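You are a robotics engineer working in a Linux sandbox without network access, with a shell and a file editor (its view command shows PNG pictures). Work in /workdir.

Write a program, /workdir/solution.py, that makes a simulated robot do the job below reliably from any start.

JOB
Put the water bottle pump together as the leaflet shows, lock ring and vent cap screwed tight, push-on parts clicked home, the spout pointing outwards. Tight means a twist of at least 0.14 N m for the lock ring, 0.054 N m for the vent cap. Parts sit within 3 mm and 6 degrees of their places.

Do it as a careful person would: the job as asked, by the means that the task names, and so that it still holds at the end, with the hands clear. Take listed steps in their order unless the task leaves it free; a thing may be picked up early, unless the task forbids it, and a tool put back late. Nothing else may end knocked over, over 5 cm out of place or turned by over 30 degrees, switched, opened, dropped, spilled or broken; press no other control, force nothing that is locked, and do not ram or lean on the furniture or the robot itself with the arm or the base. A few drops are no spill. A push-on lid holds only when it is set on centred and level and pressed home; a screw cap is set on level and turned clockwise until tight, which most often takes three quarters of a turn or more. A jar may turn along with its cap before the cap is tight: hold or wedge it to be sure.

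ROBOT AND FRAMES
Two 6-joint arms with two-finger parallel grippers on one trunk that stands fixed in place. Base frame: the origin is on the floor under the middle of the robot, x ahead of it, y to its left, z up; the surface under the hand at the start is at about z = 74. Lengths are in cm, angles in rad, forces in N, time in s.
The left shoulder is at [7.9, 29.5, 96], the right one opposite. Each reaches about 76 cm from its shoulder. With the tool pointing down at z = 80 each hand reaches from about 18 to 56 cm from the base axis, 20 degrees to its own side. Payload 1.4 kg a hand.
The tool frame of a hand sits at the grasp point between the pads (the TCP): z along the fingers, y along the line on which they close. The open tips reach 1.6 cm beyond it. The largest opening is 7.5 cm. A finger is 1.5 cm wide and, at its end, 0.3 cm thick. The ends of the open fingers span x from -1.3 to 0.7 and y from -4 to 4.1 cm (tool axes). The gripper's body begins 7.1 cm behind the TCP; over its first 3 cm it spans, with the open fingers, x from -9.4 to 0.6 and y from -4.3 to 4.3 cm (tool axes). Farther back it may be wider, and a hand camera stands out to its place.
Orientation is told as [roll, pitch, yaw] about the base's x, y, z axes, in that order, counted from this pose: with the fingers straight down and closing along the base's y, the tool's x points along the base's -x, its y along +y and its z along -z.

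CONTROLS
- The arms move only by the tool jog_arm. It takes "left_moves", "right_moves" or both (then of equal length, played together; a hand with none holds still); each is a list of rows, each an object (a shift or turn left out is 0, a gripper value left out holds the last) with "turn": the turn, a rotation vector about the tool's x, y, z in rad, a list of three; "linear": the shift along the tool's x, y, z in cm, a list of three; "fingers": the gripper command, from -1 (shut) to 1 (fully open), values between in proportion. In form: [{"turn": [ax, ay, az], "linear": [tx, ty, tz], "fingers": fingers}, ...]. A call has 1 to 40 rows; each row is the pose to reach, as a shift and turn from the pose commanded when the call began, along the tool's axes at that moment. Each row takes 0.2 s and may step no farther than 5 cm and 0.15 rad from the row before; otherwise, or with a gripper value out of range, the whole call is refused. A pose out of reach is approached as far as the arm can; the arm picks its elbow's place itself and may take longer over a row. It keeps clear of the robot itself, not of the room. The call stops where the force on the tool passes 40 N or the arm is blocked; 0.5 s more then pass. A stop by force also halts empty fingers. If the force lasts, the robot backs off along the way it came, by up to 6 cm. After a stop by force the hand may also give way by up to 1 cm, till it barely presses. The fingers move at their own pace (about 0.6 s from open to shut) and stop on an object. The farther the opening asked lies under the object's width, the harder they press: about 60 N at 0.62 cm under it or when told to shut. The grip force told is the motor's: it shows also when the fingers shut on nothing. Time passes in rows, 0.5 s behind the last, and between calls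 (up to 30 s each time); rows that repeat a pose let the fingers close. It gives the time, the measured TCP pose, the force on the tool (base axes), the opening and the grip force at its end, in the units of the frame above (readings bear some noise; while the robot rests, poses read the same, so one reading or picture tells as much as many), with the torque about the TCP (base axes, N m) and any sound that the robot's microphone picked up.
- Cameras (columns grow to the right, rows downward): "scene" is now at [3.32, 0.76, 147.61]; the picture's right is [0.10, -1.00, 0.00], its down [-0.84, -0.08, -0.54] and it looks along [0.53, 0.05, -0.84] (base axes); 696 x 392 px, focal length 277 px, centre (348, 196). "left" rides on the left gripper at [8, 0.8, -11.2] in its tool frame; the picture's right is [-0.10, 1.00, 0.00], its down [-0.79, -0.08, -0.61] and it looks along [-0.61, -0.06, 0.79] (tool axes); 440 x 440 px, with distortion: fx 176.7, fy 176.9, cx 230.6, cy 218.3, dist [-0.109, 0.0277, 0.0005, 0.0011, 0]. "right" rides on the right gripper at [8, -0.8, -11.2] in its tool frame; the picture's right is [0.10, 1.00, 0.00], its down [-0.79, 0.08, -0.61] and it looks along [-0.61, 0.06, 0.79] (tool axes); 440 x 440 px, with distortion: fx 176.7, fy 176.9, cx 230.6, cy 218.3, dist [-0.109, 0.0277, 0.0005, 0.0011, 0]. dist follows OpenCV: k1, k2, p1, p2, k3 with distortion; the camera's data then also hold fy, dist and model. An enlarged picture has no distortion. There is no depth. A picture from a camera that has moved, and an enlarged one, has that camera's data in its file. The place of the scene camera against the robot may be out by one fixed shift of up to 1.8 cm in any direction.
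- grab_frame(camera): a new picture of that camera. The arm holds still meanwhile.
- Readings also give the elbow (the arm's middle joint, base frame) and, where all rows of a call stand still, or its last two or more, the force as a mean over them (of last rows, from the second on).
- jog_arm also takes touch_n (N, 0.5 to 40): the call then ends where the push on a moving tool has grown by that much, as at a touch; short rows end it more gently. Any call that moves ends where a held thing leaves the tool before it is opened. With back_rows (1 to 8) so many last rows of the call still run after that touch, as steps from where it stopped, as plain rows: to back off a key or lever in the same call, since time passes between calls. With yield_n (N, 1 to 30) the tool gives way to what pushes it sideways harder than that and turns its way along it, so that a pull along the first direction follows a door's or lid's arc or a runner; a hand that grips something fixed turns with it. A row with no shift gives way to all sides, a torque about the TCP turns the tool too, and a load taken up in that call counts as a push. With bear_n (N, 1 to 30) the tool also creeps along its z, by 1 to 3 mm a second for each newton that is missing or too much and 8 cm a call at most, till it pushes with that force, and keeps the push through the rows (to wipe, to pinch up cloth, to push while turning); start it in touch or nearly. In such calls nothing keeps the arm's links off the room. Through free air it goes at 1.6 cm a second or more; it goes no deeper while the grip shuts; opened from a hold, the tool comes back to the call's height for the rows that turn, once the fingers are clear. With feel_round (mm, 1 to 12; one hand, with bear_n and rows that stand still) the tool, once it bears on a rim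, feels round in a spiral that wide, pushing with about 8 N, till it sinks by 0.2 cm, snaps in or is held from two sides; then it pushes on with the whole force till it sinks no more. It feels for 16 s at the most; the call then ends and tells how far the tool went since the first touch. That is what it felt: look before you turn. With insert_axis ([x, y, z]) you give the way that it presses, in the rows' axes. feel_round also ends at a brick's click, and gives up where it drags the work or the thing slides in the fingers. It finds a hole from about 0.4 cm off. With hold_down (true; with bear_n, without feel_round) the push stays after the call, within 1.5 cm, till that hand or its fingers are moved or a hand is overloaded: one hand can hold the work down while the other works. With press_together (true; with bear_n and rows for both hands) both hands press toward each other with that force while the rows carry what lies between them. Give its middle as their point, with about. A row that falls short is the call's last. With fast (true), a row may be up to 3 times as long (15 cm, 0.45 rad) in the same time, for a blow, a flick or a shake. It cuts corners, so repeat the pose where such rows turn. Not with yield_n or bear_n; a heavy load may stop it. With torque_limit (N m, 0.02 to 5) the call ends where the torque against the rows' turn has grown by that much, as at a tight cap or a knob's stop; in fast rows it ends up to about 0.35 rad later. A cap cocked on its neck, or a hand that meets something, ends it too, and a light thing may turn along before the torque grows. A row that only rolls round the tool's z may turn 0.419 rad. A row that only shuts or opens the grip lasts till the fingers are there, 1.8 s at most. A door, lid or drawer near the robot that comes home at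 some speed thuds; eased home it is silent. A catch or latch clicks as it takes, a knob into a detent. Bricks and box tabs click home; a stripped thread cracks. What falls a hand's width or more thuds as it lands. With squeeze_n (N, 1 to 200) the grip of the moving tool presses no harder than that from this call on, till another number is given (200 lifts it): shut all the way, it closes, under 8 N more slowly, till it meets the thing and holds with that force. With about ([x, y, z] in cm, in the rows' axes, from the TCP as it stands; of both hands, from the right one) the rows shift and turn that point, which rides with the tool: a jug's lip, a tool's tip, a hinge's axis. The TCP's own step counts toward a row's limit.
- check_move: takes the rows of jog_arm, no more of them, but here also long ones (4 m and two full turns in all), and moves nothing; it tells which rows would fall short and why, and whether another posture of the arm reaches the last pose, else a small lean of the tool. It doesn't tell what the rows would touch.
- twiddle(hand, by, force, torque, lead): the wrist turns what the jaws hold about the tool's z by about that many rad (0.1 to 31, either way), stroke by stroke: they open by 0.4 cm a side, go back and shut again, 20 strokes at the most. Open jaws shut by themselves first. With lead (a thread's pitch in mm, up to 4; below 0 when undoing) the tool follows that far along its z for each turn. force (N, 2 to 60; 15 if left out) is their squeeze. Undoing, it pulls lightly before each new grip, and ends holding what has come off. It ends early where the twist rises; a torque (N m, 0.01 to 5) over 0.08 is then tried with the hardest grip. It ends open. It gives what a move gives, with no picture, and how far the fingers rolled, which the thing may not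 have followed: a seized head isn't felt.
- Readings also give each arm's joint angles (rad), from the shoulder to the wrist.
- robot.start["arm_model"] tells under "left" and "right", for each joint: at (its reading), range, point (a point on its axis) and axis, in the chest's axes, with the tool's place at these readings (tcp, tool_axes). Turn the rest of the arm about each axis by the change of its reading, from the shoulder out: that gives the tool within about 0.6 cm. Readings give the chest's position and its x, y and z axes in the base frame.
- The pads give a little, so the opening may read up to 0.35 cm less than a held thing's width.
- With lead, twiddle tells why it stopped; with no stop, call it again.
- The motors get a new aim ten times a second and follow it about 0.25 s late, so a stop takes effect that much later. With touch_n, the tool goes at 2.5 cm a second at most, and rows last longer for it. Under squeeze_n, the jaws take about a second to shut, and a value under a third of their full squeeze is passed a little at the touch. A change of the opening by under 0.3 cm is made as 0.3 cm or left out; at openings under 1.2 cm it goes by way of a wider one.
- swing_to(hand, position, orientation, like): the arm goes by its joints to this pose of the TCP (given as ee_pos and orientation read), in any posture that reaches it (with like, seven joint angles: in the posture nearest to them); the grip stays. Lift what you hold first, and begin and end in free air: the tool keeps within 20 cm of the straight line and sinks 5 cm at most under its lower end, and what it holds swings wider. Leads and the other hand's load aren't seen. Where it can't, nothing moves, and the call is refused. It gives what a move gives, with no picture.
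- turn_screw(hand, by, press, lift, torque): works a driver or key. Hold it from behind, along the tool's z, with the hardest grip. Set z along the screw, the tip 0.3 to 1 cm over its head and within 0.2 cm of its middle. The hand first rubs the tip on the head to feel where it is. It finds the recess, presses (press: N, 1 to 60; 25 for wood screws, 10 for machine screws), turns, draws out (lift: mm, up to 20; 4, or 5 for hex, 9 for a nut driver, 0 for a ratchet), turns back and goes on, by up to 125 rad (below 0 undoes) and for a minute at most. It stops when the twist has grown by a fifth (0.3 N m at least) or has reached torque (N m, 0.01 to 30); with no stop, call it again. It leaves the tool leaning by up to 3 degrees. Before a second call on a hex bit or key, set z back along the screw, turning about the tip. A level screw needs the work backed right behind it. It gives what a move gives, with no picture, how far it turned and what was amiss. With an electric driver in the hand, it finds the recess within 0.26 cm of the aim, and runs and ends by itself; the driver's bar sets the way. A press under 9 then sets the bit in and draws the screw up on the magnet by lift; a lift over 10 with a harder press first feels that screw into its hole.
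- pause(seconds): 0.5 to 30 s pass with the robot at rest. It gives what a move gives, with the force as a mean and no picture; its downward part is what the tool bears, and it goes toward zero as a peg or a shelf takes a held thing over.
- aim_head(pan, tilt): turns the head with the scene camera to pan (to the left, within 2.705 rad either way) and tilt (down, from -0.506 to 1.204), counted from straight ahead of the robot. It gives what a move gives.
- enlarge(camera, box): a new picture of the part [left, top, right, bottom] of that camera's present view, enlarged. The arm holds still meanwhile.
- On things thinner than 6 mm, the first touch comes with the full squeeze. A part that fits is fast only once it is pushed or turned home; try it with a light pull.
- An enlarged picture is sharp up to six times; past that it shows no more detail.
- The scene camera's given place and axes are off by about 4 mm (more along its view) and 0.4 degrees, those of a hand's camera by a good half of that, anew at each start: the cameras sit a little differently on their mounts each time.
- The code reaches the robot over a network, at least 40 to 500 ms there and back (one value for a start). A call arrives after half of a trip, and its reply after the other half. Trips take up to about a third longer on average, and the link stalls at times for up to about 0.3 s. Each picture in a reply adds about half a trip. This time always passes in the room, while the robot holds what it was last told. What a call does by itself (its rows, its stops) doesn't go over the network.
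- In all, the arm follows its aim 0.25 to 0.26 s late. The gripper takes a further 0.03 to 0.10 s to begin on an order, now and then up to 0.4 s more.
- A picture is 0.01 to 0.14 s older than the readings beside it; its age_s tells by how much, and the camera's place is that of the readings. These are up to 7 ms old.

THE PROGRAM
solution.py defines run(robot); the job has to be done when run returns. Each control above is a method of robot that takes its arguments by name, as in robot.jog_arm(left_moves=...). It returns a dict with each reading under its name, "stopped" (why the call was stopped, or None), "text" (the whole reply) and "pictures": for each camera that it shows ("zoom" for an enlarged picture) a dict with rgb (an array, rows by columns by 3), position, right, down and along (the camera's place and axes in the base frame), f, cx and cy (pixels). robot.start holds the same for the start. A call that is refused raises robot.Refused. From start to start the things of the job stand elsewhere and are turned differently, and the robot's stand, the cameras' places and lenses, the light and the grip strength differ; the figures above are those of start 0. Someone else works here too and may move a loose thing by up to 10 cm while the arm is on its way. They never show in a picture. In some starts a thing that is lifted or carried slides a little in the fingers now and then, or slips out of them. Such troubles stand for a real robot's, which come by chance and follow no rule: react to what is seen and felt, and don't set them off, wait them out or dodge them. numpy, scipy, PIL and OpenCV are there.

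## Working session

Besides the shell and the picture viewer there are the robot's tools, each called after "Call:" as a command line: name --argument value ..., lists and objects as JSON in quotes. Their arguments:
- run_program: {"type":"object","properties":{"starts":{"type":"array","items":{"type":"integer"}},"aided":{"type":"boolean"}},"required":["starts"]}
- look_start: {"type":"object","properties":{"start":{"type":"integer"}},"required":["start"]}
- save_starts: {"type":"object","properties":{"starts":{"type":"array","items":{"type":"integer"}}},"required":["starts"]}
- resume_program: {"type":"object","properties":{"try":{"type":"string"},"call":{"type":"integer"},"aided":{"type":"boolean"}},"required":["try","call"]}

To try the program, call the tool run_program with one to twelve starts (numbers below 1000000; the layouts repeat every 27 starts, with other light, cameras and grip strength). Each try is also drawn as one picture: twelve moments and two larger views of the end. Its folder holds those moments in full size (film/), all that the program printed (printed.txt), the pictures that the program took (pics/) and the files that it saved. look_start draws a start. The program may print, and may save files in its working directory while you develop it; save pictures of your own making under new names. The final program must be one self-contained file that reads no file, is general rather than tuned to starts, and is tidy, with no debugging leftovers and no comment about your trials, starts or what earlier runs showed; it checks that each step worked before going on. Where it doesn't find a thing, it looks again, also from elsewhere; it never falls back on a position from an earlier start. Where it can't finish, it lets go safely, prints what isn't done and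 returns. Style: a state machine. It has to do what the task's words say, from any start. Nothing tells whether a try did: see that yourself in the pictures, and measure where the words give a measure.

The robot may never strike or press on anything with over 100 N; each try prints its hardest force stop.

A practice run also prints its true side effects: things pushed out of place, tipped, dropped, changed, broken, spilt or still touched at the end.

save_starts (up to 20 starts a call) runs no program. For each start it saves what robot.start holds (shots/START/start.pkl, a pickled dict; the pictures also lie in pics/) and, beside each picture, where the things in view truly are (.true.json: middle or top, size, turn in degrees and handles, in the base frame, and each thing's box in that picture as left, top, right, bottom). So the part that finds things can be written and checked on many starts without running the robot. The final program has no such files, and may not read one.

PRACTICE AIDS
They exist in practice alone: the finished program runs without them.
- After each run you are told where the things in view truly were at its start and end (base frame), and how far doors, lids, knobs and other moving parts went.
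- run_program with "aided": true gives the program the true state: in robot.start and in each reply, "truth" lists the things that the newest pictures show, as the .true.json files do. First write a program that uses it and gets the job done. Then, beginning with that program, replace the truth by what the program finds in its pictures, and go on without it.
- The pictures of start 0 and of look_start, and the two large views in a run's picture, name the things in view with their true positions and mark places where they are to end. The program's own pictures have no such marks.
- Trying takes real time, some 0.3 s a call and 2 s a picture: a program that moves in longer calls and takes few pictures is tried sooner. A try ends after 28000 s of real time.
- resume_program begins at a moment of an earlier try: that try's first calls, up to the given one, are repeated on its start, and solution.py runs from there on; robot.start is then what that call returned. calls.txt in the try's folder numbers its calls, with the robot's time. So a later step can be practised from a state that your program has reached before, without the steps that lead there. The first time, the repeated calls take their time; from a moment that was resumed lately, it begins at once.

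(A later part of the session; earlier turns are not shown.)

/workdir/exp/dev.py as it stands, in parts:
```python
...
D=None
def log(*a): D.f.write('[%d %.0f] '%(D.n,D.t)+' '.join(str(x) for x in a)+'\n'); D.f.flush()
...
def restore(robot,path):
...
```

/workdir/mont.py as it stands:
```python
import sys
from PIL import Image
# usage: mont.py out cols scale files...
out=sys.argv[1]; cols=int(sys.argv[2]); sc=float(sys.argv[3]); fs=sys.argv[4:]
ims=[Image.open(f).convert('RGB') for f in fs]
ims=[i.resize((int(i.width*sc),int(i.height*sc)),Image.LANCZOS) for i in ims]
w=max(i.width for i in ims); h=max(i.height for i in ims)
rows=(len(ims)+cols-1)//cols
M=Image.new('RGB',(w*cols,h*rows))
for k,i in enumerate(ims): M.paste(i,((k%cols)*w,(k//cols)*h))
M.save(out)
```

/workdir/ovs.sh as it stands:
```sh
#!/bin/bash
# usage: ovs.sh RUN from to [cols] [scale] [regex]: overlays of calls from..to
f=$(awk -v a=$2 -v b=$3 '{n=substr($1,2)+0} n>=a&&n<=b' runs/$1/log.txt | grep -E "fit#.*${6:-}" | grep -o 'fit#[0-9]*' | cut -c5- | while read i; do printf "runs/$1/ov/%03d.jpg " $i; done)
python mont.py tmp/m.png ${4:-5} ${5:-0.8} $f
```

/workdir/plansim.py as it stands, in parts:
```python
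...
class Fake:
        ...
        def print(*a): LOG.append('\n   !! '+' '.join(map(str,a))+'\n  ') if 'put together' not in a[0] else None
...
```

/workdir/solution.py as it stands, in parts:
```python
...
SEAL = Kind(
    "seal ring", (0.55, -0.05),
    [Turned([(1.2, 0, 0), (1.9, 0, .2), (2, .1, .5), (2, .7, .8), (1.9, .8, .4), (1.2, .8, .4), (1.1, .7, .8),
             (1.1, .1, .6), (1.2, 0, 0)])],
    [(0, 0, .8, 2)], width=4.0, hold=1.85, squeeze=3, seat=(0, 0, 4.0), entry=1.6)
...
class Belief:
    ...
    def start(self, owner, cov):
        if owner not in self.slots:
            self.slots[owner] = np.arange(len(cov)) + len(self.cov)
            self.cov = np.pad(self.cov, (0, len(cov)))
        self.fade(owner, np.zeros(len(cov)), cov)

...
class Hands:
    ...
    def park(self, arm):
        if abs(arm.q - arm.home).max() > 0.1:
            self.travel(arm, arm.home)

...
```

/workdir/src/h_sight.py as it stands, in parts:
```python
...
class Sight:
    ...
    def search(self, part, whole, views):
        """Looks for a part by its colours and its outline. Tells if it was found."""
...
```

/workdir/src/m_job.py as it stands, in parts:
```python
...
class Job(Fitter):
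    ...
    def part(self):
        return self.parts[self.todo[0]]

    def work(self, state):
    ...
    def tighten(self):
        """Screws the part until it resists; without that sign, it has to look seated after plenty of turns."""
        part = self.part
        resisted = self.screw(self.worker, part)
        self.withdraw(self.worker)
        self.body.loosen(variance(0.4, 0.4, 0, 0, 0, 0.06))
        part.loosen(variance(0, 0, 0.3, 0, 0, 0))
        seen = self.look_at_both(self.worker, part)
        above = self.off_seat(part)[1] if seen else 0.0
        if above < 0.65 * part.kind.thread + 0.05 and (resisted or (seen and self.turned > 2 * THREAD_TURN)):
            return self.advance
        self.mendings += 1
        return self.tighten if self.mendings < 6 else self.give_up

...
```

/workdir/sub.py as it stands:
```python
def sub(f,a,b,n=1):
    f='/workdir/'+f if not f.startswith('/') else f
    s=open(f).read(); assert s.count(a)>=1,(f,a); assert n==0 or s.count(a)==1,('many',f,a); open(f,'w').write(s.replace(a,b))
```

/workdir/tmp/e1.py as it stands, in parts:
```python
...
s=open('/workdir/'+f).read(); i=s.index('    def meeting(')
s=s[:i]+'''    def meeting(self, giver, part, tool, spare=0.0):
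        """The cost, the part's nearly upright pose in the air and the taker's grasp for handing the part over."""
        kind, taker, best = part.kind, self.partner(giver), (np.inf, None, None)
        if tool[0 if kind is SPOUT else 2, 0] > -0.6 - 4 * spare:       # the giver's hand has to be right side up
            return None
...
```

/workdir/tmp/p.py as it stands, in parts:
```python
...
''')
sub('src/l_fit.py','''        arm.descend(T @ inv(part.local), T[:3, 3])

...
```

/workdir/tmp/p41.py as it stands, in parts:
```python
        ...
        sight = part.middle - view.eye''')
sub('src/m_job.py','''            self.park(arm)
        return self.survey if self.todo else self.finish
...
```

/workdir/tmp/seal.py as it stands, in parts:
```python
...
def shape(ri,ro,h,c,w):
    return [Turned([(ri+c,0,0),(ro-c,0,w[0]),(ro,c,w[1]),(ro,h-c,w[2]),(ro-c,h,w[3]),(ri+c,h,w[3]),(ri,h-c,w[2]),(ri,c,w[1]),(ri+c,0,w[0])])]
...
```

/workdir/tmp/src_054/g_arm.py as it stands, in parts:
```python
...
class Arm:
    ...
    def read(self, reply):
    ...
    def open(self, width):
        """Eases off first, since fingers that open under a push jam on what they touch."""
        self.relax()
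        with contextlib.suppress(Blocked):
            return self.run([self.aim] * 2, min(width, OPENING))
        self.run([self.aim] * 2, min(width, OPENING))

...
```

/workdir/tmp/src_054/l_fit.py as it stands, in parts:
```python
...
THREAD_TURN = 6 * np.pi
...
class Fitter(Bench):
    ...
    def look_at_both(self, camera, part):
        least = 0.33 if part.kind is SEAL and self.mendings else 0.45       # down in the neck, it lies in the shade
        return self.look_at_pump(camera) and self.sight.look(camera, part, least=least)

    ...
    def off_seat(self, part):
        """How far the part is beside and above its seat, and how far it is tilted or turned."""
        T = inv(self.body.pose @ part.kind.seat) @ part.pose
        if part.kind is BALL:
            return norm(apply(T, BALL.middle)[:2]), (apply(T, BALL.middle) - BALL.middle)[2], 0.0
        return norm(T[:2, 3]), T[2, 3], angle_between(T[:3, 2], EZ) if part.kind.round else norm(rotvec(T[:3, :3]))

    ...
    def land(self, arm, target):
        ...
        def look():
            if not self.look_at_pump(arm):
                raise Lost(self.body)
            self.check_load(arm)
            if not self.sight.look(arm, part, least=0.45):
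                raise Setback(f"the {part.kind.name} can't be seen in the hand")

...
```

```bash
cd /workdir && grep "ball" runs/055_start85/log.txt | cut -c1-130 | head -20; grep -v stroke runs/056_start86/log.txt | cut -c1-130 | head -24; grep stroke runs/056_start86/log.txt | awk '{printf "%s ",$4}'; for s in 84 89 90 92 95; do echo; echo == $s; grep -B7 "TROUBLE" runs/054_start$s/log.txt | cut -c1-150; done
```

```text
[222 0] STATE survey valve ball real 0
[227 326]   fit#3 s valve ball 0.53 40 [-0.06  0.11 -0.01] [ 0. -0.  0.]
[230 326] STATE fetch valve ball real 5
[230 326]  station valve ball -> right
[230 326]  take valve ball right 0.00
[232 332]   fit#12 r valve ball 0.80 56 [ 0.03  0.03 -0.05] [-0.  0. -0.]
[236 339]   fit#13 r valve ball 0.81 63 [-0.08  0.03 -0.05] [-0.  0. -0.]
[240 346] STATE fit valve ball real 12
[243 349]   fit#15 r valve ball 0.69 42 [ 0.47  0.03 -0.3 ] [ 0.   0.8 -0. ]
[254 370]   fit#17 r valve ball 0.85 43 [-0.28 -0.04  0.11] [-0.  -0.8 -0. ]
[256 370]   fit#19 s valve ball 0.72 11 [ 0.13  0.04 -0.01] [-0.1  0.3  0. ]
[259 373]   fit#21 r valve ball 0.83 43 [-0.05  0.02  0.07] [-0.3 -0.4  0. ]
[267 388]   fit#23 r valve ball 0.73 43 [-0.06  0.    0.02] [-0.1 -0.3 -0. ]
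[272 394] STATE check valve ball real 41
[274 394]   fit#25 r valve ball 0.83 68 [-0.08 -0.04  0.16] [ 0.4 -0.9 -0. ]
[277 396]   fit#27 r valve ball 0.67 58 [ 0.    0.02 -0.03] [-0.3 -0.   0. ]
[277 396]  inspect right valve ball -> True
[277 396] STATE advance valve ball real 44
[497 0] STATE tighten lock ring real 0
[497 0]  hold left lock ring
[500 760]   fit#1 l pump body 0.76 389 [ 0.22 -0.02  0.12] [-0.9  0.2  0.1]
[502 764]   hover l 1 calls; miss [ 0.22  0.06 -0.04] [-0.2 -0.1  0. ] up 29 lag [ 3 28 -3 -9 13  9]
[503 764]   fit#2 l pump body 0.63 253 [-0.3   0.11  0.03] [-0.   0.3 -0.6]
[507 774]   hover l 4 calls; miss [0.07 0.13 0.02] [-0.4 -0.3 -0.1] up 27 lag [ 3 25 -1 -5 10  5]
[509 776]   descend [-0.13 -0.08 -0.02  0.42  0.38  0.  ] F [-4.  6.  2.  1.  9. -6.]
[514 785]   fit#3 r pump body 0.36 382 [ 0.93 -0.72 -0.03] [ 0.5  0.1 -1.9]
[515 785]   fit#4 r lock ring 0.64 211 [ 0.73 -0.61  0.27] [ 1.3 -0.8  0. ]
[517 790]   hover r 1 calls; miss [-0.04 -0.04  0.02] [ 0.6 -0.1 -0.4] up 28 lag [ 5 19  6  0 -8  8]
[518 790]   fit#5 r pump body 0.56 220 [ 0.36 -0.28  0.03] [-0.1 -0.5  0.7]
[526 810]   hover r 8 calls; miss [ 0.06 -0.32 -0.05] [0.8 0.4 0.2] up 19 lag [ -4  17   3  -3 -10   5]
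[527 811]   descend [-0.1   0.26 -0.22 -0.77 -0.18 -0.44] F [-1.  0.  2. -9.  3.  6.]
[635 1142]   fit#6 r pump body 0.58 402 [-0.27 -0.52  0.26] [-1.2  0.  -3.6]
[636 1142]   fit#7 r lock ring 0.79 219 [0.02 0.16 0.58] [-1.3 -0.1 -0. ]
[636 1142]  off seat 0.11 0.49 0.012 clicked False
[636 1142] STATE advance lock ring real 553
[637 1147]  let_go
[640 1152] STATE finish  real 561
[641 1156] real 563 s
0.14@0.0 0.14@0.0 0.23@0.8 0.13@1.6 0.17@2.4 0.26@3.2 0.19@4.0 0.20@4.8 0.21@5.6 0.24@6.4 0.22@7.1 0.16@7.9 0.18@8.7 0.18@9.5 0.19@10.3 0.18@11.1 0.28@11.9 0.23@12.7 0.14@13.5 0.19@14.3 0.21@15.1 0.20@15.9 0.17@16.7 0.26@17.5 0.29@18.3 0.72@19.0 0.57@19.7 
== 84
[726 1426]   fit#218 l riser pipe 0.75 396 [-0.2  -0.05  0.07] [0.2 0.1 0.1]
[726 1426]   hover l 0 calls; miss [-0.08 -0.03  0.03] [0.3 0.2 0.4] up 22 lag [ 4 24  4 -7  9  7]
[728 1428]   descend [-0.09  0.09 -0.28 -0.12  0.16 -0.36] F [ 0.  1.  2.  1.  5. -5.]
[730 1432]  hand_over left
[731 1432]   fit#219 l riser pipe 0.85 358 [-0.18  0.02  0.18] [ 1.   0.5 -0.7]
[733 1437]   fit#220 l riser pipe 0.37 283 [-0.44  0.57  0.23] [18.3 19.7  1.2]
[734 1437]   fit#221 s riser pipe 0.44 75 [-0.04  0.01  0.25] [21.3 16.9 -3.6]
[734 1437] TROUBLE Setback("the riser pipe can't be seen in the hand") hand_over < bring < fetch

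== 89
[375 473]  hold right lock ring
[378 481]   fit#187 r pump body 0.80 392 [0.01 0.04 0.17] [0.3 0.6 0.1]
[380 485]   hover r 1 calls; miss [ 0.09 -0.15  0.02] [-0.4  0.5  0.2] up 24 lag [ 4 27 -4 -1 11  5]
[381 485]   fit#188 r pump body 0.73 251 [-0.57  0.7   0.16] [-0.1  0.3  6.5]
[384 493]   hover r 3 calls; miss [-0.   -0.09  0.03] [-0.3  0.4 -0.1] up 36 lag [ 4 32  3  0  9  8]
[385 494]   descend [-0.04  0.07  0.06  0.29 -0.45  0.07] F [2. 1. 2. 3. 5. 0.]
[390 503]   fit#189 l pump body 0.41 398 [-0.06  0.97  0.04] [-0.9 -0.3 -2.6]
[390 503] TROUBLE Lost('the pump body is not where it was') reach < screw < tighten

== 90
[537 1010]  engage right 
[537 1010]  land right 
[538 1010]   fit#188 r pump body 0.72 419 [-0.02  0.03  0.21] [-0.3  0.2  0.4]
[539 1010]   fit#189 r vent cap 0.81 113 [ 0.42  0.08 -0.22] [-0.3 -1.7  0.4]
[541 1015]   hover r 1 calls; miss [ 0.02  0.04 -0.01] [-0.  -0.4 -1.2] up 28 lag [ 4 24  8  4 15 10]
[542 1015]   fit#190 r pump body 0.73 375 [ 0.01 -0.07  0.22] [-0.3  0.  -0. ]
[543 1015]   fit#191 r vent cap 0.32 145 [-0.54  0.64 -0.23] [ 4.3 -2.9 -0.1]
[543 1015] TROUBLE Setback("the vent cap can't be seen in the hand") look < land < engage < set_on < fit

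== 92
[228 309]   fit#126 s bellows 0.74 284 [-0.03 -0.02  0.06] [ 0.1  0.2 -0. ]
[228 309]   fit#127 s riser pipe 0.68 122 [ 0.  0. -0.] [-0.  0. -0.]
[228 309] STATE fetch bellows real 223
[228 309]  station bellows -> right
[228 309]  move bellows 
[228 309]  take bellows left 0.00
[230 314]   fit#128 l bellows 0.23 465 [ 0.05 -0.03 -0.08] [-0.4  0.2  0.2]
[230 314] TROUBLE Lost('the bellows is not where it was') reach < take < pick < move < <genexpr> < bring < fetch

== 95
[118 201] STATE fit seal ring real 116
[119 204]  land right 
[120 204]   fit#67 r pump body 0.71 716 [-0.19 -0.01  0.06] [-0.5  0.5 -0.3]
[121 204]   fit#68 r seal ring 0.64 568 [ 0.61 -0.03 -0.52] [-0.3 -3.3 -0. ]
[123 210]   hover r 1 calls; miss [-0.04 -0.01  0.02] [-0.  -0.2  0.2] up 26 lag [  3  19   8   1 -12   8]
[124 210]   fit#69 r pump body 0.71 565 [-0.04 -0.01  0.03] [-0.2  0.3  0.1]
[125 210]   fit#70 r seal ring 0.43 529 [ 0.09 -0.05 -0.33] [-0.7 -0.4 -0. ]
[125 210] TROUBLE Setback("the seal ring can't be seen in the hand") look < land < set_on < fit
--
[966 1961]   fit#307 s dish 0.70 114 [-0.1  -0.04  0.04] [ 0.1 -0.2  0.1]
[967 1961]   fit#308 s press top 0.85 183 [-0.01 -0.    0.01] [-0.  -0.1  0.1]
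[968 1961]   fit#309 s spout 0.70 132 [ 0.07 -0.03 -0.06] [ 0.2 -0.2 -0.6]
[968 1961] STATE fetch spout real 1971
[968 1961]  station spout -> left
[968 1961]  take spout right 0.00
[970 1979]   fit#310 r spout 0.20 228 [ 0.57 -2.56  0.  ] [ 1.1  0.3 -1.7]
[970 1979] TROUBLE Lost('the spout is not where it was') reach < take < pick < bring < fetch
```

```bash
cd /workdir && python - <<'EOF'
import glob,re
import numpy as np
R={'lock ring':[],'vent cap':[]}
for f in sorted(glob.glob('runs/05[1-4]_start*/log.txt')):
    cur=None
    L=open(f).read().split('\n')
    for i,l in enumerate(L):
        m=re.search(r'STATE (\w+) (.*) real',l)
        if m: cur=m.groups()
        m=re.search(r'off seat (\S+) (\S+) (\S+)',l)
        if m and cur[0]=='tighten': R[cur[1]].append((float(m.group(2)),f.split('/')[1]))
for k,v in R.items():
    a=np.array([x[0] for x in v]); print(k,len(a),a.mean().round(2),a.std().round(2),sorted(v)[-6:],sorted(v)[:3])
EOF
./ovs.sh 054_start95 119 126 4 1.0 "seal"; cp tmp/m.png tmp/m1.png; ./ovs.sh 054_start90 538 544 4 1.0 "cap"; cp tmp/m.png tmp/m2.png; ./ovs.sh 054_start84 730 735 4 1.0 "pipe"; python -c "
import cv2,numpy as np
ims=[cv2.imread('/workdir/tmp/%s.png'%n) for n in ('m1','m2','m')]
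w=max(i.shape[1] for i in ims)
cv2.imwrite('/workdir/tmp/m.png',np.vstack([np.pad(i,((0,0),(0,w-i.shape[1]),(0,0))) for i in ims]))"
```

```text
lock ring 35 0.15 0.06 [(0.19, '053_start79'), (0.2, '054_start87'), (0.21, '051_start73'), (0.21, '054_start89'), (0.25, '053_start101'), (0.26, '051_start72')] [(-0.01, '051_start64'), (0.01, '053_start82'), (0.06, '053_start81')]
vent cap 36 -0.07 0.06 [(-0.01, '054_start92'), (0.01, '054_start89'), (0.02, '053_start71'), (0.02, '054_start94'), (0.04, '051_start77'), (0.06, '054_start91')] [(-0.25, '051_start71'), (-0.17, '053_start74'), (-0.16, '051_start74')]
```

View /workdir/tmp/m.png

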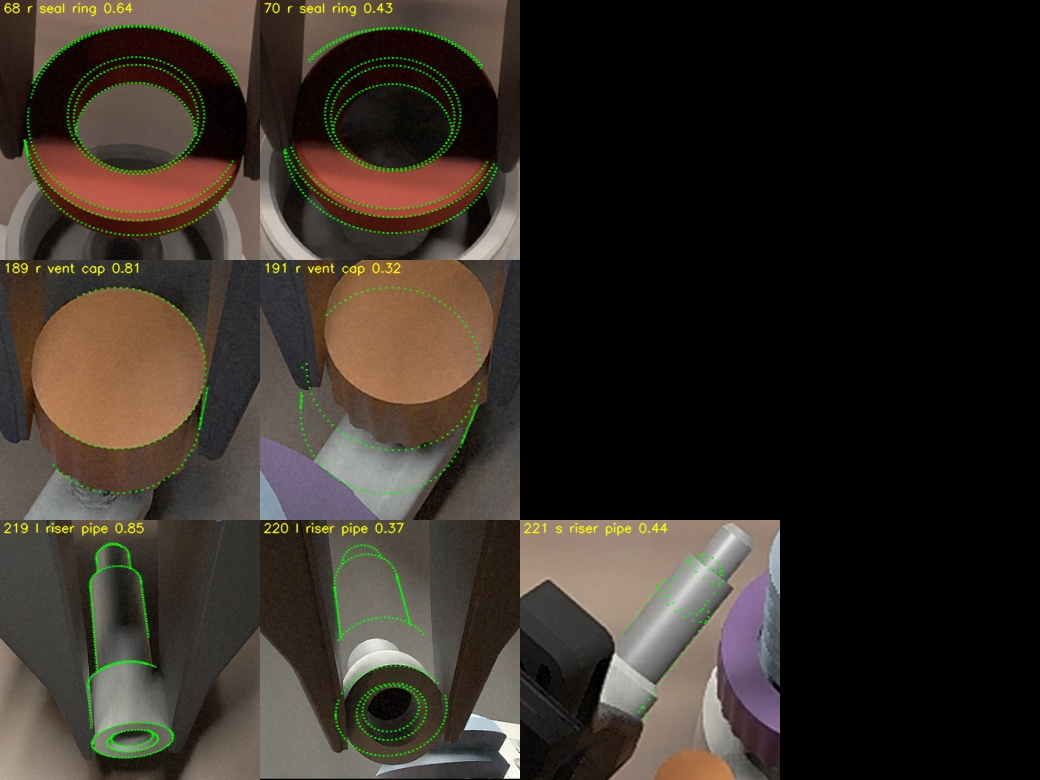

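```bash
cd /workdir && cat > tmp/e.py <<'EOF'
from sub import sub
sub('src/l_fit.py','''            if not self.sight.look(arm, part, least=0.45):
''','''            if not self.sight.look(arm, part, least=0.33 if part.kind is SEAL else 0.45):
''')
sub('src/m_job.py','''        seen = self.look_at_both(self.worker, part)
        above = self.off_seat(part)[1] if seen else 0.0
        if above < 0.65 * part.kind.thread + 0.05 and (resisted or (seen and self.turned > 2 * THREAD_TURN)):
            return self.advance
''','''        seen, low = self.look_at_both(self.worker, part), 0.65 * part.kind.thread + 0.05
        if not seen or self.off_seat(part)[1] > 0.7 * low:      # heights show badly from straight above
            self.park(self.worker)
            seen |= self.look_at_both(self.sight.head, part)
        above = self.off_seat(part)[1] if seen else 0.0
        if above < low and (resisted or (seen and self.turned > 2 * THREAD_TURN)):
            return self.advance
''')
EOF
PYTHONPATH=.:$PYTHONPATH python tmp/e.py && cat > exp/r.py <<'EOF'
def main(robot):
    t=robot.start['time_s']
    run_,cp=min({('054_start85','222_survey'):322,('054_start86','497_tighten'):752,('054_start86','603_fetch'):911}.items(),key=lambda kv:abs(kv[1]-t))[0]
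    H=restore(robot,'/workdir/runs/%s/cp/%s.pkl'%(run_,cp)); D.job=H
    H.todo=H.todo[:1]
    H.work(getattr(H,cp.split('_')[1]))
EOF
./mk.sh exp/dev.py && awk 'length>120' src/* | head -3; python -m pyflakes solution.py 2>/dev/null | head -5; timeout 200 python plansim.py 3 4 5 | cut -c1-400; rm -rf tmp/src_057; cp -r src tmp/src_057
```

```text
4 body(49,1) 23s DONE: seal:L | body:R(0.4) ->(48,-16,98) ball:L(0.8) | cage:L(0.4) ->(38,4,104) cage:R | bellows:L ->(40,6,67) bellows:R | ring:L ->(40,6,58) ring:R span0.8 | cap:R span0.9 | body:L(0.8) ->(42,7,46) pipe:R(0.2) pipe:L | spout:R spout:L | top:L |
5 body(42,-12) 32s DONE: seal:L ->(36,6,-133) seal:R | ball:R(0.8) | cage:R(0.4) ->(38,-34,139) cage:R | body:R ->(42,-22,90) bellows:L ->(38,-6,87) bellows:R | ring:L(0.4) ->(38,-4,-157) ring:R span0.8 | cap:L(0.4) ->(38,-4,-23) cap:R span1.0 | body:R ->(39,-12,-51) pipe:L(0.5) pipe:R | spout:L spout:R | top:R |
```

Call:
run_program --starts '[96,97,98,100,102,103,104,105,106,107,108,109]'

```text
start 96: the program ran to its end; ended at 1756 s after 968 calls; force stops 0; side effects: none; picture: runs/057_start96/film.png
truly, at the start (base frame, cm): pump body middle [53.4, 1.0, 76.9], turned -14.0 degrees; seal ring middle [43.9, -17.9, 74.4], turned -130.0 degrees; valve ball middle [40.7, 2.5, 75.2], turned -95.0 degrees; bellows middle [60.2, 14.3, 77.6], turned -150.0 degrees; valve cage middle [55.8, 20.5, 75.3], turned -128.0 degrees; lock ring middle [40.3, 16.7, 74.9], turned 149.0 degrees; vent cap middle [39.3, -8.9, 74.8], turned 117.0 degrees; riser pipe middle [62.8, -16.4, 74.8], turned -161.0 degrees; spout middle [47.9, -25.8, 74.8], turned 179.0 degrees; press top middle [65.9, -4.6, 75.0], turned -162.0 degrees; small dish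 middle [40.7, 2.5, 74.5], turned -95.0 degrees
truly, at the end (base frame, cm): pump body middle [40.0, 14.8, 76.9], turned 68.0 degrees; seal ring middle [39.9, 14.7, 78.4], turned 75.0 degrees; valve ball middle [39.9, 14.7, 79.8], turned 99.0 degrees; bellows middle [39.9, 14.6, 82.4], turned 82.0 degrees; valve cage middle [39.9, 14.7, 80.1], turned -75.0 degrees; lock ring middle [39.9, 14.7, 79.3], turned -15.0 degrees; vent cap middle [38.1, 10.2, 78.0], turned -70.0 degrees; riser pipe middle [41.8, 19.3, 80.4], turned -141.0 degrees; spout middle [42.8, 22.0, 83.6], turned 69.0 degrees; press top middle [39.9, 14.6, 86.0], turned 117.0 degrees; new lamp disc middle [42.0, -50.0, 74.9], turned -90.0 degrees; frosted lens middle [52.0, -47.0, 74.8], turned -90.0 degrees; spot lamp base middle [49.0, -65.0, 76.9], turned -90.0 degrees; reflector middle [60.0, -53.0, 75.2], turned -90.0 degrees
The pump is put together.

start 97: the program ran to its end; ended at 2447 s after 1168 calls; force stops 0; side effects: none; picture: runs/057_start97/film.png
truly, at the start (base frame, cm): pump body middle [53.7, -15.4, 76.9], turned -4.0 degrees; seal ring middle [39.1, 6.3, 74.4], turned -142.0 degrees; valve ball middle [48.2, 5.5, 75.2], turned -120.0 degrees; bellows middle [55.1, 17.7, 77.6], turned -163.0 degrees; valve cage middle [32.9, 0.8, 75.3], turned 96.0 degrees; lock ring middle [42.3, -8.5, 74.9], turned -27.0 degrees; vent cap middle [33.4, -12.0, 74.8], turned 6.0 degrees; riser pipe middle [43.1, -34.9, 74.8], turned 131.0 degrees; spout middle [41.3, -19.6, 74.8], turned 70.0 degrees; press top middle [59.0, -28.1, 75.0], turned -83.0 degrees; new lamp disc middle [37.0, -55.0, 74.9], turned -90.0 degrees; frosted lens middle [47.0,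 -52.0, 74.8], turned -90.0 degrees; small dish middle [48.2, 5.5, 74.5], turned -120.0 degrees
truly, at the end (base frame, cm): pump body middle [37.7, -3.9, 76.9], turned -46.0 degrees; seal ring middle [37.7, -3.8, 78.4], turned 178.0 degrees; valve ball middle [37.6, -3.8, 79.8], turned -175.0 degrees; bellows middle [37.6, -3.8, 82.4], turned 163.0 degrees; valve cage middle [37.6, -3.8, 80.1], turned 6.0 degrees; lock ring middle [37.6, -3.8, 79.3], turned 143.0 degrees; vent cap middle [34.3, -0.3, 78.0], turned 150.0 degrees; riser pipe middle [41.1, -7.4, 80.4], turned 151.0 degrees; spout middle [43.1, -9.5, 83.6], turned -46.0 degrees; press top middle [37.6, -3.8, 86.0], turned 1.0 degrees; new lamp disc middle [37.0, -55.0, 74.9], turned -90.0 degrees; frosted lens middle [47.0, -52.0, 74.8], turned -90.0 degrees; reflector middle [55.0, -58.0, 75.2], turned -90.0 degrees; spot lamp base middle [44.0, -70.0, 76.9], turned -90.0 degrees
fetch: the seal ring is not where it was
fit: the right arm stopped in row 8 (right hand): the arm was blocked; the commanded pose is now the measured one
fetch: the bellows is not where it was
The pump is put together.

start 98: the program ran to its end; ended at 1771 s after 941 calls; force stops 0; side effects: none; picture: runs/057_start98/film.png
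truly, at the start (base frame, cm): pump body middle [46.7, 30.0, 76.9], turned -71.0 degrees; seal ring middle [30.5, 31.9, 74.4], turned -178.0 degrees; valve ball middle [35.8, 15.9, 75.2], turned -98.0 degrees; bellows middle [47.5, 14.1, 77.6], turned 60.0 degrees; valve cage middle [61.3, -6.7, 75.3], turned 156.0 degrees; lock ring middle [55.7, 5.2, 74.9], turned -135.0 degrees; vent cap middle [47.6, 0.2, 74.8], turned 27.0 degrees; riser pipe middle [37.7, 3.1, 74.8], turned 95.0 degrees; spout middle [32.6, -14.2, 74.8], turned 154.0 degrees; press top middle [55.0, -24.3, 75.0], turned -102.0 degrees; new lamp disc middle [37.0, -45.0, 74.9], turned -90.0 degrees; small dish middle [35.8, 15.9, 74.5], turned -98.0 degrees; frosted lens middle [47.0, -42.0, 74.8], turned -90.0 degrees; spot lamp base middle [44.0, -60.0, 76.9], turned -90.0 degrees; reflector middle [55.0, -48.0, 75.2], turned -90.0 degrees; burnt lamp disc middle [33.0, -70.0, 74.9], turned -90.0 degrees
truly, at the end (base frame, cm): pump body middle [37.9, -1.8, 76.9], turned -41.0 degrees; seal ring middle [37.7, -1.6, 78.4], turned -146.0 degrees; valve ball middle [37.8, -1.7, 79.8], turned 4.0 degrees; bellows middle [37.8, -1.6, 82.4], turned 116.0 degrees; valve cage middle [37.8, -1.7, 80.1], turned -39.0 degrees; lock ring middle [37.8, -1.7, 79.3], turned -80.0 degrees; vent cap middle [34.2, 1.5, 78.0], turned 75.0 degrees; riser pipe middle [41.5, -5.0, 80.4], turned 156.0 degrees; spout middle [43.6, -6.9, 83.6], turned -42.0 degrees; press top middle [37.8, -1.6, 86.0], turned -175.0 degrees; new lamp disc middle [37.0, -45.0, 74.9], turned -90.0 degrees; frosted lens middle [47.0, -42.0, 74.8], turned -90.0 degrees; spot lamp base middle [44.0, -60.0, 76.9], turned -90.0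 degrees; reflector middle [55.0, -48.0, 75.2], turned -90.0 degrees; small dish middle [35.8, 15.9, 74.5], turned -98.0 degrees; burnt lamp disc middle [33.0, -70.0, 74.9], turned -90.0 degrees
The pump is put together.

start 100: the program ran to its end; ended at 1981 s after 1145 calls; force stops 0; side effects: none; picture: runs/057_start100/film.png
truly, at the start (base frame, cm): pump body middle [51.6, 0.3, 76.9], turned -79.0 degrees; seal ring middle [30.8, 0.9, 74.4], turned -43.0 degrees; valve ball middle [41.6, 18.0, 75.2], turned -88.0 degrees; bellows middle [38.4, 28.3, 77.6], turned 145.0 degrees; valve cage middle [41.6, 6.1, 75.3], turned 180.0 degrees; lock ring middle [52.3, 39.6, 74.9], turned -78.0 degrees; vent cap middle [42.0, -20.9, 74.8], turned 8.0 degrees; riser pipe middle [42.2, -5.6, 74.8], turned -147.0 degrees; spout middle [57.9, -16.0, 74.8], turned 142.0 degrees; press top middle [54.1, 15.3, 75.0], turned 57.0 degrees; small dish middle [41.6, 18.0, 74.5], turned -88.0 degrees; new lamp disc middle [37.0, -45.0, 74.9], turned -90.0 degrees; frosted lens middle [47.0, -42.0, 74.8], turned -90.0 degrees
truly, at the end (base frame, cm): pump body middle [38.5, 6.3, 76.9], turned 40.0 degrees; seal ring middle [38.5, 6.2, 78.4], turned 131.0 degrees; valve ball middle [38.4, 6.2, 79.8], turned -70.0 degrees; bellows middle [38.4, 6.2, 82.4], turned 139.0 degrees; valve cage middle [38.4, 6.2, 80.1], turned 45.0 degrees; lock ring middle [38.4, 6.2, 79.3], turned -124.0 degrees; vent cap middle [34.7, 3.2, 78.0], turned -11.0 degrees; riser pipe middle [42.2, 9.4, 80.4], turned -155.0 degrees; spout middle [44.4, 11.2, 83.6], turned 39.0 degrees; press top middle [38.4, 6.2, 86.0], turned -36.0 degrees; new lamp disc middle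 [37.0, -45.0, 74.9], turned -90.0 degrees; frosted lens middle [47.0, -42.0, 74.8], turned -90.0 degrees; spot lamp base middle [44.0, -60.0, 76.9], turned -90.0 degrees; small dish middle [41.2, 17.8, 74.5], turned -87.0 degrees; reflector middle [55.0, -48.0, 75.2], turned -90.0 degrees; burnt lamp disc middle [33.0, -70.0, 74.9], turned -90.0 degrees
fetch: the fingers would reach into the pump's neck
fetch: the fingers would reach into the pump's neck
The pump is put together.

start 102: the program ran to its end; ended at 2069 s after 1133 calls; force stops 0; side effects: none; picture: runs/057_start102/film.png
truly, at the start (base frame, cm): pump body middle [60.2, 31.3, 76.9], turned 28.0 degrees; seal ring middle [35.5, 29.0, 74.4], turned -93.0 degrees; valve ball middle [41.5, 19.2, 75.2], turned -64.0 degrees; bellows middle [47.5, 0.8, 77.6], turned -141.0 degrees; valve cage middle [54.7, 7.8, 75.3], turned -24.0 degrees; lock ring middle [39.1, 8.6, 74.9], turned 121.0 degrees; vent cap middle [53.8, -21.3, 74.8], turned -47.0 degrees; riser pipe middle [51.5, 17.5, 74.8], turned -139.0 degrees; spout middle [42.1, -11.3, 74.8], turned 112.0 degrees; press top middle [61.4, -7.5, 75.0], turned -77.0 degrees; small dish middle [41.5, 19.2, 74.5], turned -64.0 degrees; new lamp disc middle [42.0, -40.0, 74.9], turned -90.0 degrees; spot lamp base middle [49.0, -55.0, 76.9], turned -90.0 degrees; frosted lens middle [52.0, -37.0, 74.8], turned -90.0 degrees; burnt lamp disc middle [38.0, -65.0, 74.9], turned -90.0 degrees; reflector middle [60.0, -43.0, 75.2], turned -90.0 degrees
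truly, at the end (base frame, cm): pump body middle [40.0, 4.4, 76.9], turned 45.0 degrees; seal ring middle [39.9, 4.4, 78.4], turned -3.0 degrees; valve ball middle [39.9, 4.3, 79.8], turned -63.0 degrees; bellows middle [39.9, 4.4, 82.4], turned 49.0 degrees; valve cage middle [39.9, 4.3, 80.1], turned -108.0 degrees; lock ring middle [39.9, 4.3, 79.3], turned 159.0 degrees; vent cap middle [36.5, 0.9, 78.0], turned -77.0 degrees; riser pipe middle [43.4, 7.8, 80.4], turned -92.0 degrees; spout middle [45.4, 9.8, 83.6], turned 45.0 degrees; press top middle [39.9, 4.4, 86.0], turned -122.0 degrees; new lamp disc middle [42.0, -40.0, 74.9], turned -90.0 degrees; frosted lens middle [52.0, -37.0, 74.8], turned -90.0 degrees; small dish middle [41.5, 19.2, 74.5], turned -64.0 degrees; spot lamp base middle [49.0, -55.0, 76.9], turned -90.0 degrees; burnt lamp disc middle [38.0, -65.0, 74.9], turned -90.0 degrees; reflector middle [60.0, -43.0, 75.2], turned -90.0 degrees
fetch: the fingers would reach into the pump's neck
mend: the valve cage is not where it was
fetch: the left arm doesn't go where it is sent
The pump is put together.

start 103: the program ran to its end; ended at 1802 s after 1003 calls; force stops 0; side effects: none; picture: runs/057_start103/film.png
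truly, at the start (base frame, cm): pump body middle [53.0, -5.2, 76.9], turned -90.0 degrees; seal ring middle [41.0, -15.1, 74.4], turned 44.0 degrees; valve ball middle [46.2, 8.4, 75.2], turned -93.0 degrees; bellows middle [60.0, -23.5, 77.6], turned 42.0 degrees; valve cage middle [44.6, 18.5, 75.3], turned 168.0 degrees; lock ring middle [53.5, 23.7, 74.9], turned -37.0 degrees; vent cap middle [34.4, -14.2, 74.8], turned 161.0 degrees; riser pipe middle [46.9, -7.1, 74.8], turned 164.0 degrees; spout middle [59.8, -14.8, 74.8], turned -5.0 degrees; press top middle [39.9, -1.9, 75.0], turned -166.0 degrees; small dish middle [46.2, 8.4, 74.5], turned -93.0 degrees
truly, at the end (base frame, cm): pump body middle [37.5, 13.8, 76.9], turned 72.0 degrees; seal ring middle [37.4, 13.6, 78.4], turned 167.0 degrees; valve ball middle [37.5, 13.6, 79.8], turned 95.0 degrees; bellows middle [37.5, 13.7, 82.4], turned -11.0 degrees; valve cage middle [37.5, 13.6, 80.1], turned -30.0 degrees; lock ring middle [37.5, 13.6, 79.3], turned 174.0 degrees; vent cap middle [36.0, 9.1, 78.0], turned -72.0 degrees; riser pipe middle [39.0, 18.4, 80.4], turned -152.0 degrees; spout middle [39.9, 21.1, 83.6], turned 72.0 degrees; press top middle [37.5, 13.7, 86.0], turned 131.0 degrees; new lamp disc middle [42.0, -55.0, 74.9], turned -90.0 degrees; frosted lens middle [52.0, -52.0, 74.8], turned -90.0 degrees
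fit: the right arm stopped in row 8 (right hand): the arm was blocked (hand on something outside); the commanded pose is now the measured one
The pump is put together.

start 104: the program ran to its end; ended at 2146 s after 1128 calls; force stops 0; side effects: none; picture: runs/057_start104/film.png
truly, at the start (base frame, cm): pump body middle [49.6, -4.7, 76.9], turned 73.0 degrees; seal ring middle [66.8, 8.7, 74.4], turned 160.0 degrees; valve ball middle [52.0, 7.6, 75.2], turned -117.0 degrees; bellows middle [49.9, 21.8, 77.6], turned 73.0 degrees; valve cage middle [37.8, 7.6, 75.3], turned -5.0 degrees; lock ring middle [49.6, 32.6, 74.9], turned 23.0 degrees; vent cap middle [58.3, 0.5, 74.8], turned -168.0 degrees; riser pipe middle [40.0, -8.5, 74.8], turned 26.0 degrees; spout middle [40.1, -20.2, 74.8], turned 118.0 degrees; press top middle [60.9, -7.5, 75.0], turned 150.0 degrees; small dish middle [52.0, 7.6, 74.5], turned -117.0 degrees
truly, at the end (base frame, cm): pump body middle [40.6, 6.9, 76.9], turned 43.0 degrees; seal ring middle [40.5, 6.8, 78.4], turned 16.0 degrees; valve ball middle [40.5, 6.8, 79.8], turned 179.0 degrees; bellows middle [40.5, 6.7, 82.4], turned -35.0 degrees; valve cage middle [40.5, 6.8, 80.1], turned 145.0 degrees; lock ring middle [40.5, 6.8, 79.3], turned -46.0 degrees; vent cap middle [37.0, 3.5, 78.0], turned 59.0 degrees; riser pipe middle [44.1, 10.2, 80.4], turned -137.0 degrees; spout middle [46.2, 12.1, 83.6], turned 44.0 degrees; press top middle [40.5, 6.7, 86.0], turned -110.0 degrees; new lamp disc middle [42.0, -50.0, 74.9], turned -90.0 degrees; frosted lens middle [52.0, -47.0, 74.8], turned -90.0 degrees; spot lamp base middle [49.0, -65.0, 76.9], turned -90.0 degrees; reflector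 middle [60.0, -53.0, 75.2], turned -90.0 degrees
The pump is put together.

start 105: the program ran to its end; ended at 2345 s after 1160 calls; force stops 0; side effects: none; picture: runs/057_start105/film.png
truly, at the start (base frame, cm): pump body middle [26.7, -15.2, 76.9], turned 75.0 degrees; seal ring middle [31.8, 24.8, 74.4], turned -90.0 degrees; valve ball middle [40.9, -3.4, 75.2], turned -112.0 degrees; bellows middle [39.3, 21.7, 77.6], turned 156.0 degrees; valve cage middle [47.9, 17.5, 75.3], turned -180.0 degrees; lock ring middle [49.4, 6.8, 74.9], turned 90.0 degrees; vent cap middle [38.7, 6.1, 74.8], turned -79.0 degrees; riser pipe middle [46.4, -13.0, 74.8], turned -103.0 degrees; spout middle [45.9, -22.5, 74.8], turned 66.0 degrees; press top middle [30.3, -0.5, 75.0], turned -133.0 degrees; small dish middle [40.9, -3.4, 74.5], turned -112.0 degrees; frosted lens middle [42.0, -52.0, 74.8], turned -90.0 degrees; new lamp disc middle [32.0, -55.0, 74.9], turned -90.0 degrees; leaflet middle [66.6, -1.9, 87.3], turned -92.0 degrees
truly, at the end (base frame, cm): pump body middle [41.0, 12.3, 76.9], turned 51.0 degrees; seal ring middle [40.9, 12.0, 78.4], turned -178.0 degrees; valve ball middle [40.9, 12.1, 79.8], turned -36.0 degrees; bellows middle [40.9, 12.2, 82.4], turned 54.0 degrees; valve cage middle [40.9, 12.1, 80.1], turned 126.0 degrees; lock ring middle [40.9, 12.1, 79.3], turned 73.0 degrees; vent cap middle [37.9, 8.4, 78.0], turned 136.0 degrees; riser pipe middle [44.1, 16.0, 80.4], turned 162.0 degrees; spout middle [45.9, 18.2, 83.6], turned 50.0 degrees; press top middle [40.9, 12.2, 86.0], turned -142.0 degrees; new lamp disc middle [32.0, -55.0, 74.9], turned -90.0 degrees; frosted lens middle [42.0,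 -52.0, 74.8], turned -90.0 degrees; reflector middle [50.0, -58.0, 75.2], turned -90.0 degrees; spot lamp base middle [39.0, -70.0, 76.9], turned -90.0 degrees
fetch: the right arm stopped in row 4 (right hand): the held thing left the tool; the commanded pose is now the measured one
fetch: the bellows is not where it was
fetch: the bellows is not where it was
The pump is put together.

start 106: the program ran to its end; ended at 2113 s after 1119 calls; force stops 0; side effects: none; picture: runs/057_start106/film.png
truly, at the start (base frame, cm): pump body middle [49.7, 41.8, 76.9], turned 34.0 degrees; seal ring middle [42.3, 50.1, 74.4], turned -171.0 degrees; valve ball middle [34.1, 45.5, 75.2], turned -34.0 degrees; bellows middle [34.0, 33.8, 77.6], turned 140.0 degrees; valve cage middle [34.9, 54.4, 75.3], turned 138.0 degrees; lock ring middle [26.7, 56.6, 74.9], turned -51.0 degrees; vent cap middle [57.6, 23.9, 74.8], turned -109.0 degrees; riser pipe middle [65.7, 11.2, 74.8], turned -151.0 degrees; spout middle [40.2, 28.1, 74.8], turned 164.0 degrees; press top middle [69.4, 30.9, 75.0], turned 89.0 degrees; small dish middle [34.1, 45.5, 74.5], turned -34.0 degrees; pump carton middle [47.4, 79.9, 81.5], turned -31.0 degrees
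truly, at the end (base frame, cm): pump body middle [46.0, 16.6, 76.9], turned 66.0 degrees; seal ring middle [45.9, 16.5, 78.4], turned -142.0 degrees; valve ball middle [46.0, 16.4, 79.8], turned -31.0 degrees; bellows middle [45.9, 16.5, 82.4], turned -107.0 degrees; valve cage middle [46.0, 16.4, 80.2], turned 144.0 degrees; lock ring middle [46.0, 16.4, 79.3], turned 38.0 degrees; vent cap middle [44.0, 12.0, 78.0], turned 27.0 degrees; riser pipe middle [48.0, 21.0, 80.4], turned -115.0 degrees; spout middle [49.2, 23.6, 83.6], turned 66.0 degrees; press top middle [45.9, 16.5, 86.0], turned 40.0 degrees; small dish middle [34.1, 45.5, 74.5], turned -34.0 degrees
fit: the seal ring can't be seen in the hand
mend: the bellows is not where it was
mend: the bellows is not where it was
fit: the left arm can't be set there
The pump is put together.

start 107: the program ran to its end; ended at 2663 s after 1320 calls; force stops 0; side effects: none; picture: runs/057_start107/film.png
truly, at the start (base frame, cm): pump body middle [56.0, 18.4, 76.9], turned 100.0 degrees; seal ring middle [63.0, -2.3, 74.4], turned -140.0 degrees; valve ball middle [49.5, 7.0, 75.2], turned -143.0 degrees; bellows middle [42.2, -12.4, 77.6], turned 139.0 degrees; valve cage middle [74.9, 16.5, 75.3], turned -177.0 degrees; lock ring middle [47.7, -20.8, 74.9], turned 167.0 degrees; vent cap middle [40.6, -26.1, 74.8], turned -111.0 degrees; riser pipe middle [51.2, -11.7, 74.8], turned -89.0 degrees; spout middle [34.8, -19.0, 74.8], turned -103.0 degrees; press top middle [44.5, -1.5, 75.0], turned -125.0 degrees; small dish middle [49.5, 7.0, 74.5], turned -143.0 degrees; frosted lens middle [14.1, -38.2, 74.8], turned -135.0 degrees; leaflet middle [67.8, -25.8, 87.3],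 turned -133.0 degrees
truly, at the end (base frame, cm): pump body middle [33.4, -4.4, 76.9], turned -49.0 degrees; valve ball middle [33.3, -4.3, 79.8], turned 53.0 degrees; bellows middle [33.3, -4.3, 82.4], turned -107.0 degrees; lock ring middle [33.3, -4.3, 79.3], turned 111.0 degrees; vent cap middle [30.2, -0.7, 78.0], turned -132.0 degrees; riser pipe middle [36.6, -8.1, 80.4], turned 146.0 degrees; spout middle [38.4, -10.3, 83.6], turned -50.0 degrees; press top middle [33.3, -4.3, 86.0], turned 140.0 degrees; leaflet middle [21.8, -71.3, 87.3], turned -135.0 degrees; spot lamp base middle [-0.7, -48.8, 76.9], turned -135.0 degrees; leaflet middle [67.8, -25.8, 87.3], turned -133.0 degrees
fetch: the bellows is not where it was
fetch: the bellows is not where it was
fetch: the bellows is not where it was
fit: the left arm doesn't go where it is sent
fetch: the left arm stopped in row 5 (left hand): the held thing left the tool; the commanded pose is now the measured one
The pump is put together.

start 108: the program ran to its end; ended at 1886 s after 1002 calls; force stops 0; side effects: none; picture: runs/057_start108/film.png
truly, at the start (base frame, cm): pump body middle [49.0, 1.4, 76.9], turned -98.0 degrees; seal ring middle [57.8, -2.6, 74.4], turned -31.0 degrees; valve ball middle [46.4, 17.2, 75.2], turned -120.0 degrees; bellows middle [34.6, 19.7, 77.6], turned 105.0 degrees; valve cage middle [47.1, 29.6, 75.3], turned 165.0 degrees; lock ring middle [50.5, -13.4, 74.9], turned 114.0 degrees; vent cap middle [42.8, -12.9, 74.8], turned 132.0 degrees; riser pipe middle [41.4, -2.6, 74.8], turned 158.0 degrees; spout middle [34.4, 1.0, 74.8], turned 129.0 degrees; press top middle [51.0, -25.9, 75.0], turned -49.0 degrees; small dish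 middle [46.4, 17.2, 74.5], turned -120.0 degrees; leaflet middle [72.5, 0.3, 87.3], turned -88.0 degrees
truly, at the end (base frame, cm): pump body middle [38.4, -16.2, 76.9], turned -68.0 degrees; valve ball middle [38.4, -16.0, 79.8], turned -75.0 degrees; bellows middle [38.4, -16.0, 82.4], turned -37.0 degrees; lock ring middle [38.4, -16.0, 79.3], turned -96.0 degrees; vent cap middle [36.6, -11.6, 78.0], turned -118.0 degrees; riser pipe middle [40.2, -20.7, 80.4], turned 126.0 degrees; spout middle [41.2, -23.3, 83.6], turned -69.0 degrees; press top middle [38.4, -16.0, 86.0], turned -27.0 degrees; new lamp disc middle [37.0, -50.0, 74.9], turned -90.0 degrees; frosted lens middle [47.0, -47.0, 74.8], turned -90.0 degrees; small dish middle [46.4, 17.2, 74.5], turned -120.0 degrees; reflector middle [55.0, -53.0, 75.2], turned -90.0 degrees; spot lamp base middle [44.0, -65.0, 76.9], turned -90.0 degrees
The pump is put together.

start 109: the program ran to its end; ended at 1836 s after 1061 calls; force stops 0; side effects: none; picture: runs/057_start109/film.png
truly, at the start (base frame, cm): pump body middle [45.3, -16.1, 76.9], turned 131.0 degrees; seal ring middle [64.8, 40.1, 74.4], turned 133.0 degrees; valve ball middle [43.4, 19.9, 75.2], turned -92.0 degrees; bellows middle [41.9, 27.5, 77.6], turned -28.0 degrees; valve cage middle [36.7, 13.2, 75.3], turned -28.0 degrees; lock ring middle [60.0, 15.1, 74.9], turned 115.0 degrees; vent cap middle [57.4, -8.0, 74.8], turned 135.0 degrees; riser pipe middle [40.8, -4.0, 74.8], turned -178.0 degrees; spout middle [44.9, 7.3, 74.8], turned -85.0 degrees; press top middle [51.9, 3.5, 75.0], turned 115.0 degrees; small dish middle [43.4, 19.9, 74.5], turned -92.0 degrees; new lamp disc middle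 [42.0, -45.0, 74.9], turned -90.0 degrees; frosted lens middle [52.0, -42.0, 74.8], turned -90.0 degrees
truly, at the end (base frame, cm): pump body middle [39.9, -16.8, 76.9], turned -74.0 degrees; valve ball middle [39.8, -16.7, 79.8], turned -5.0 degrees; bellows middle [39.8, -16.7, 82.4], turned -175.0 degrees; valve cage middle [39.8, -16.7, 80.1], turned 167.0 degrees; lock ring middle [39.8, -16.7, 79.3], turned 21.0 degrees; vent cap middle [38.5, -12.1, 78.0], turned -150.0 degrees; riser pipe middle [41.2, -21.5, 80.4], turned 150.0 degrees; spout middle [42.0, -24.2, 83.6], turned -74.0 degrees; press top middle [39.8, -16.7, 86.0], turned -81.0 degrees; new lamp disc middle [42.0, -45.0, 74.9], turned -90.0 degrees; frosted lens middle [52.0, -42.0, 74.8], turned -90.0 degrees; small dish middle [43.4, 19.9, 74.5], turned -92.0 degrees; spot lamp base middle [49.0, -60.0, 76.9], turned -90.0 degrees; reflector middle [60.0, -48.0, 75.2], turned -90.0 degrees; burnt lamp disc middle [38.0, -70.0, 74.9], turned -90.0 degrees
fetch: the lock ring is not where it was
The pump is put together.
```

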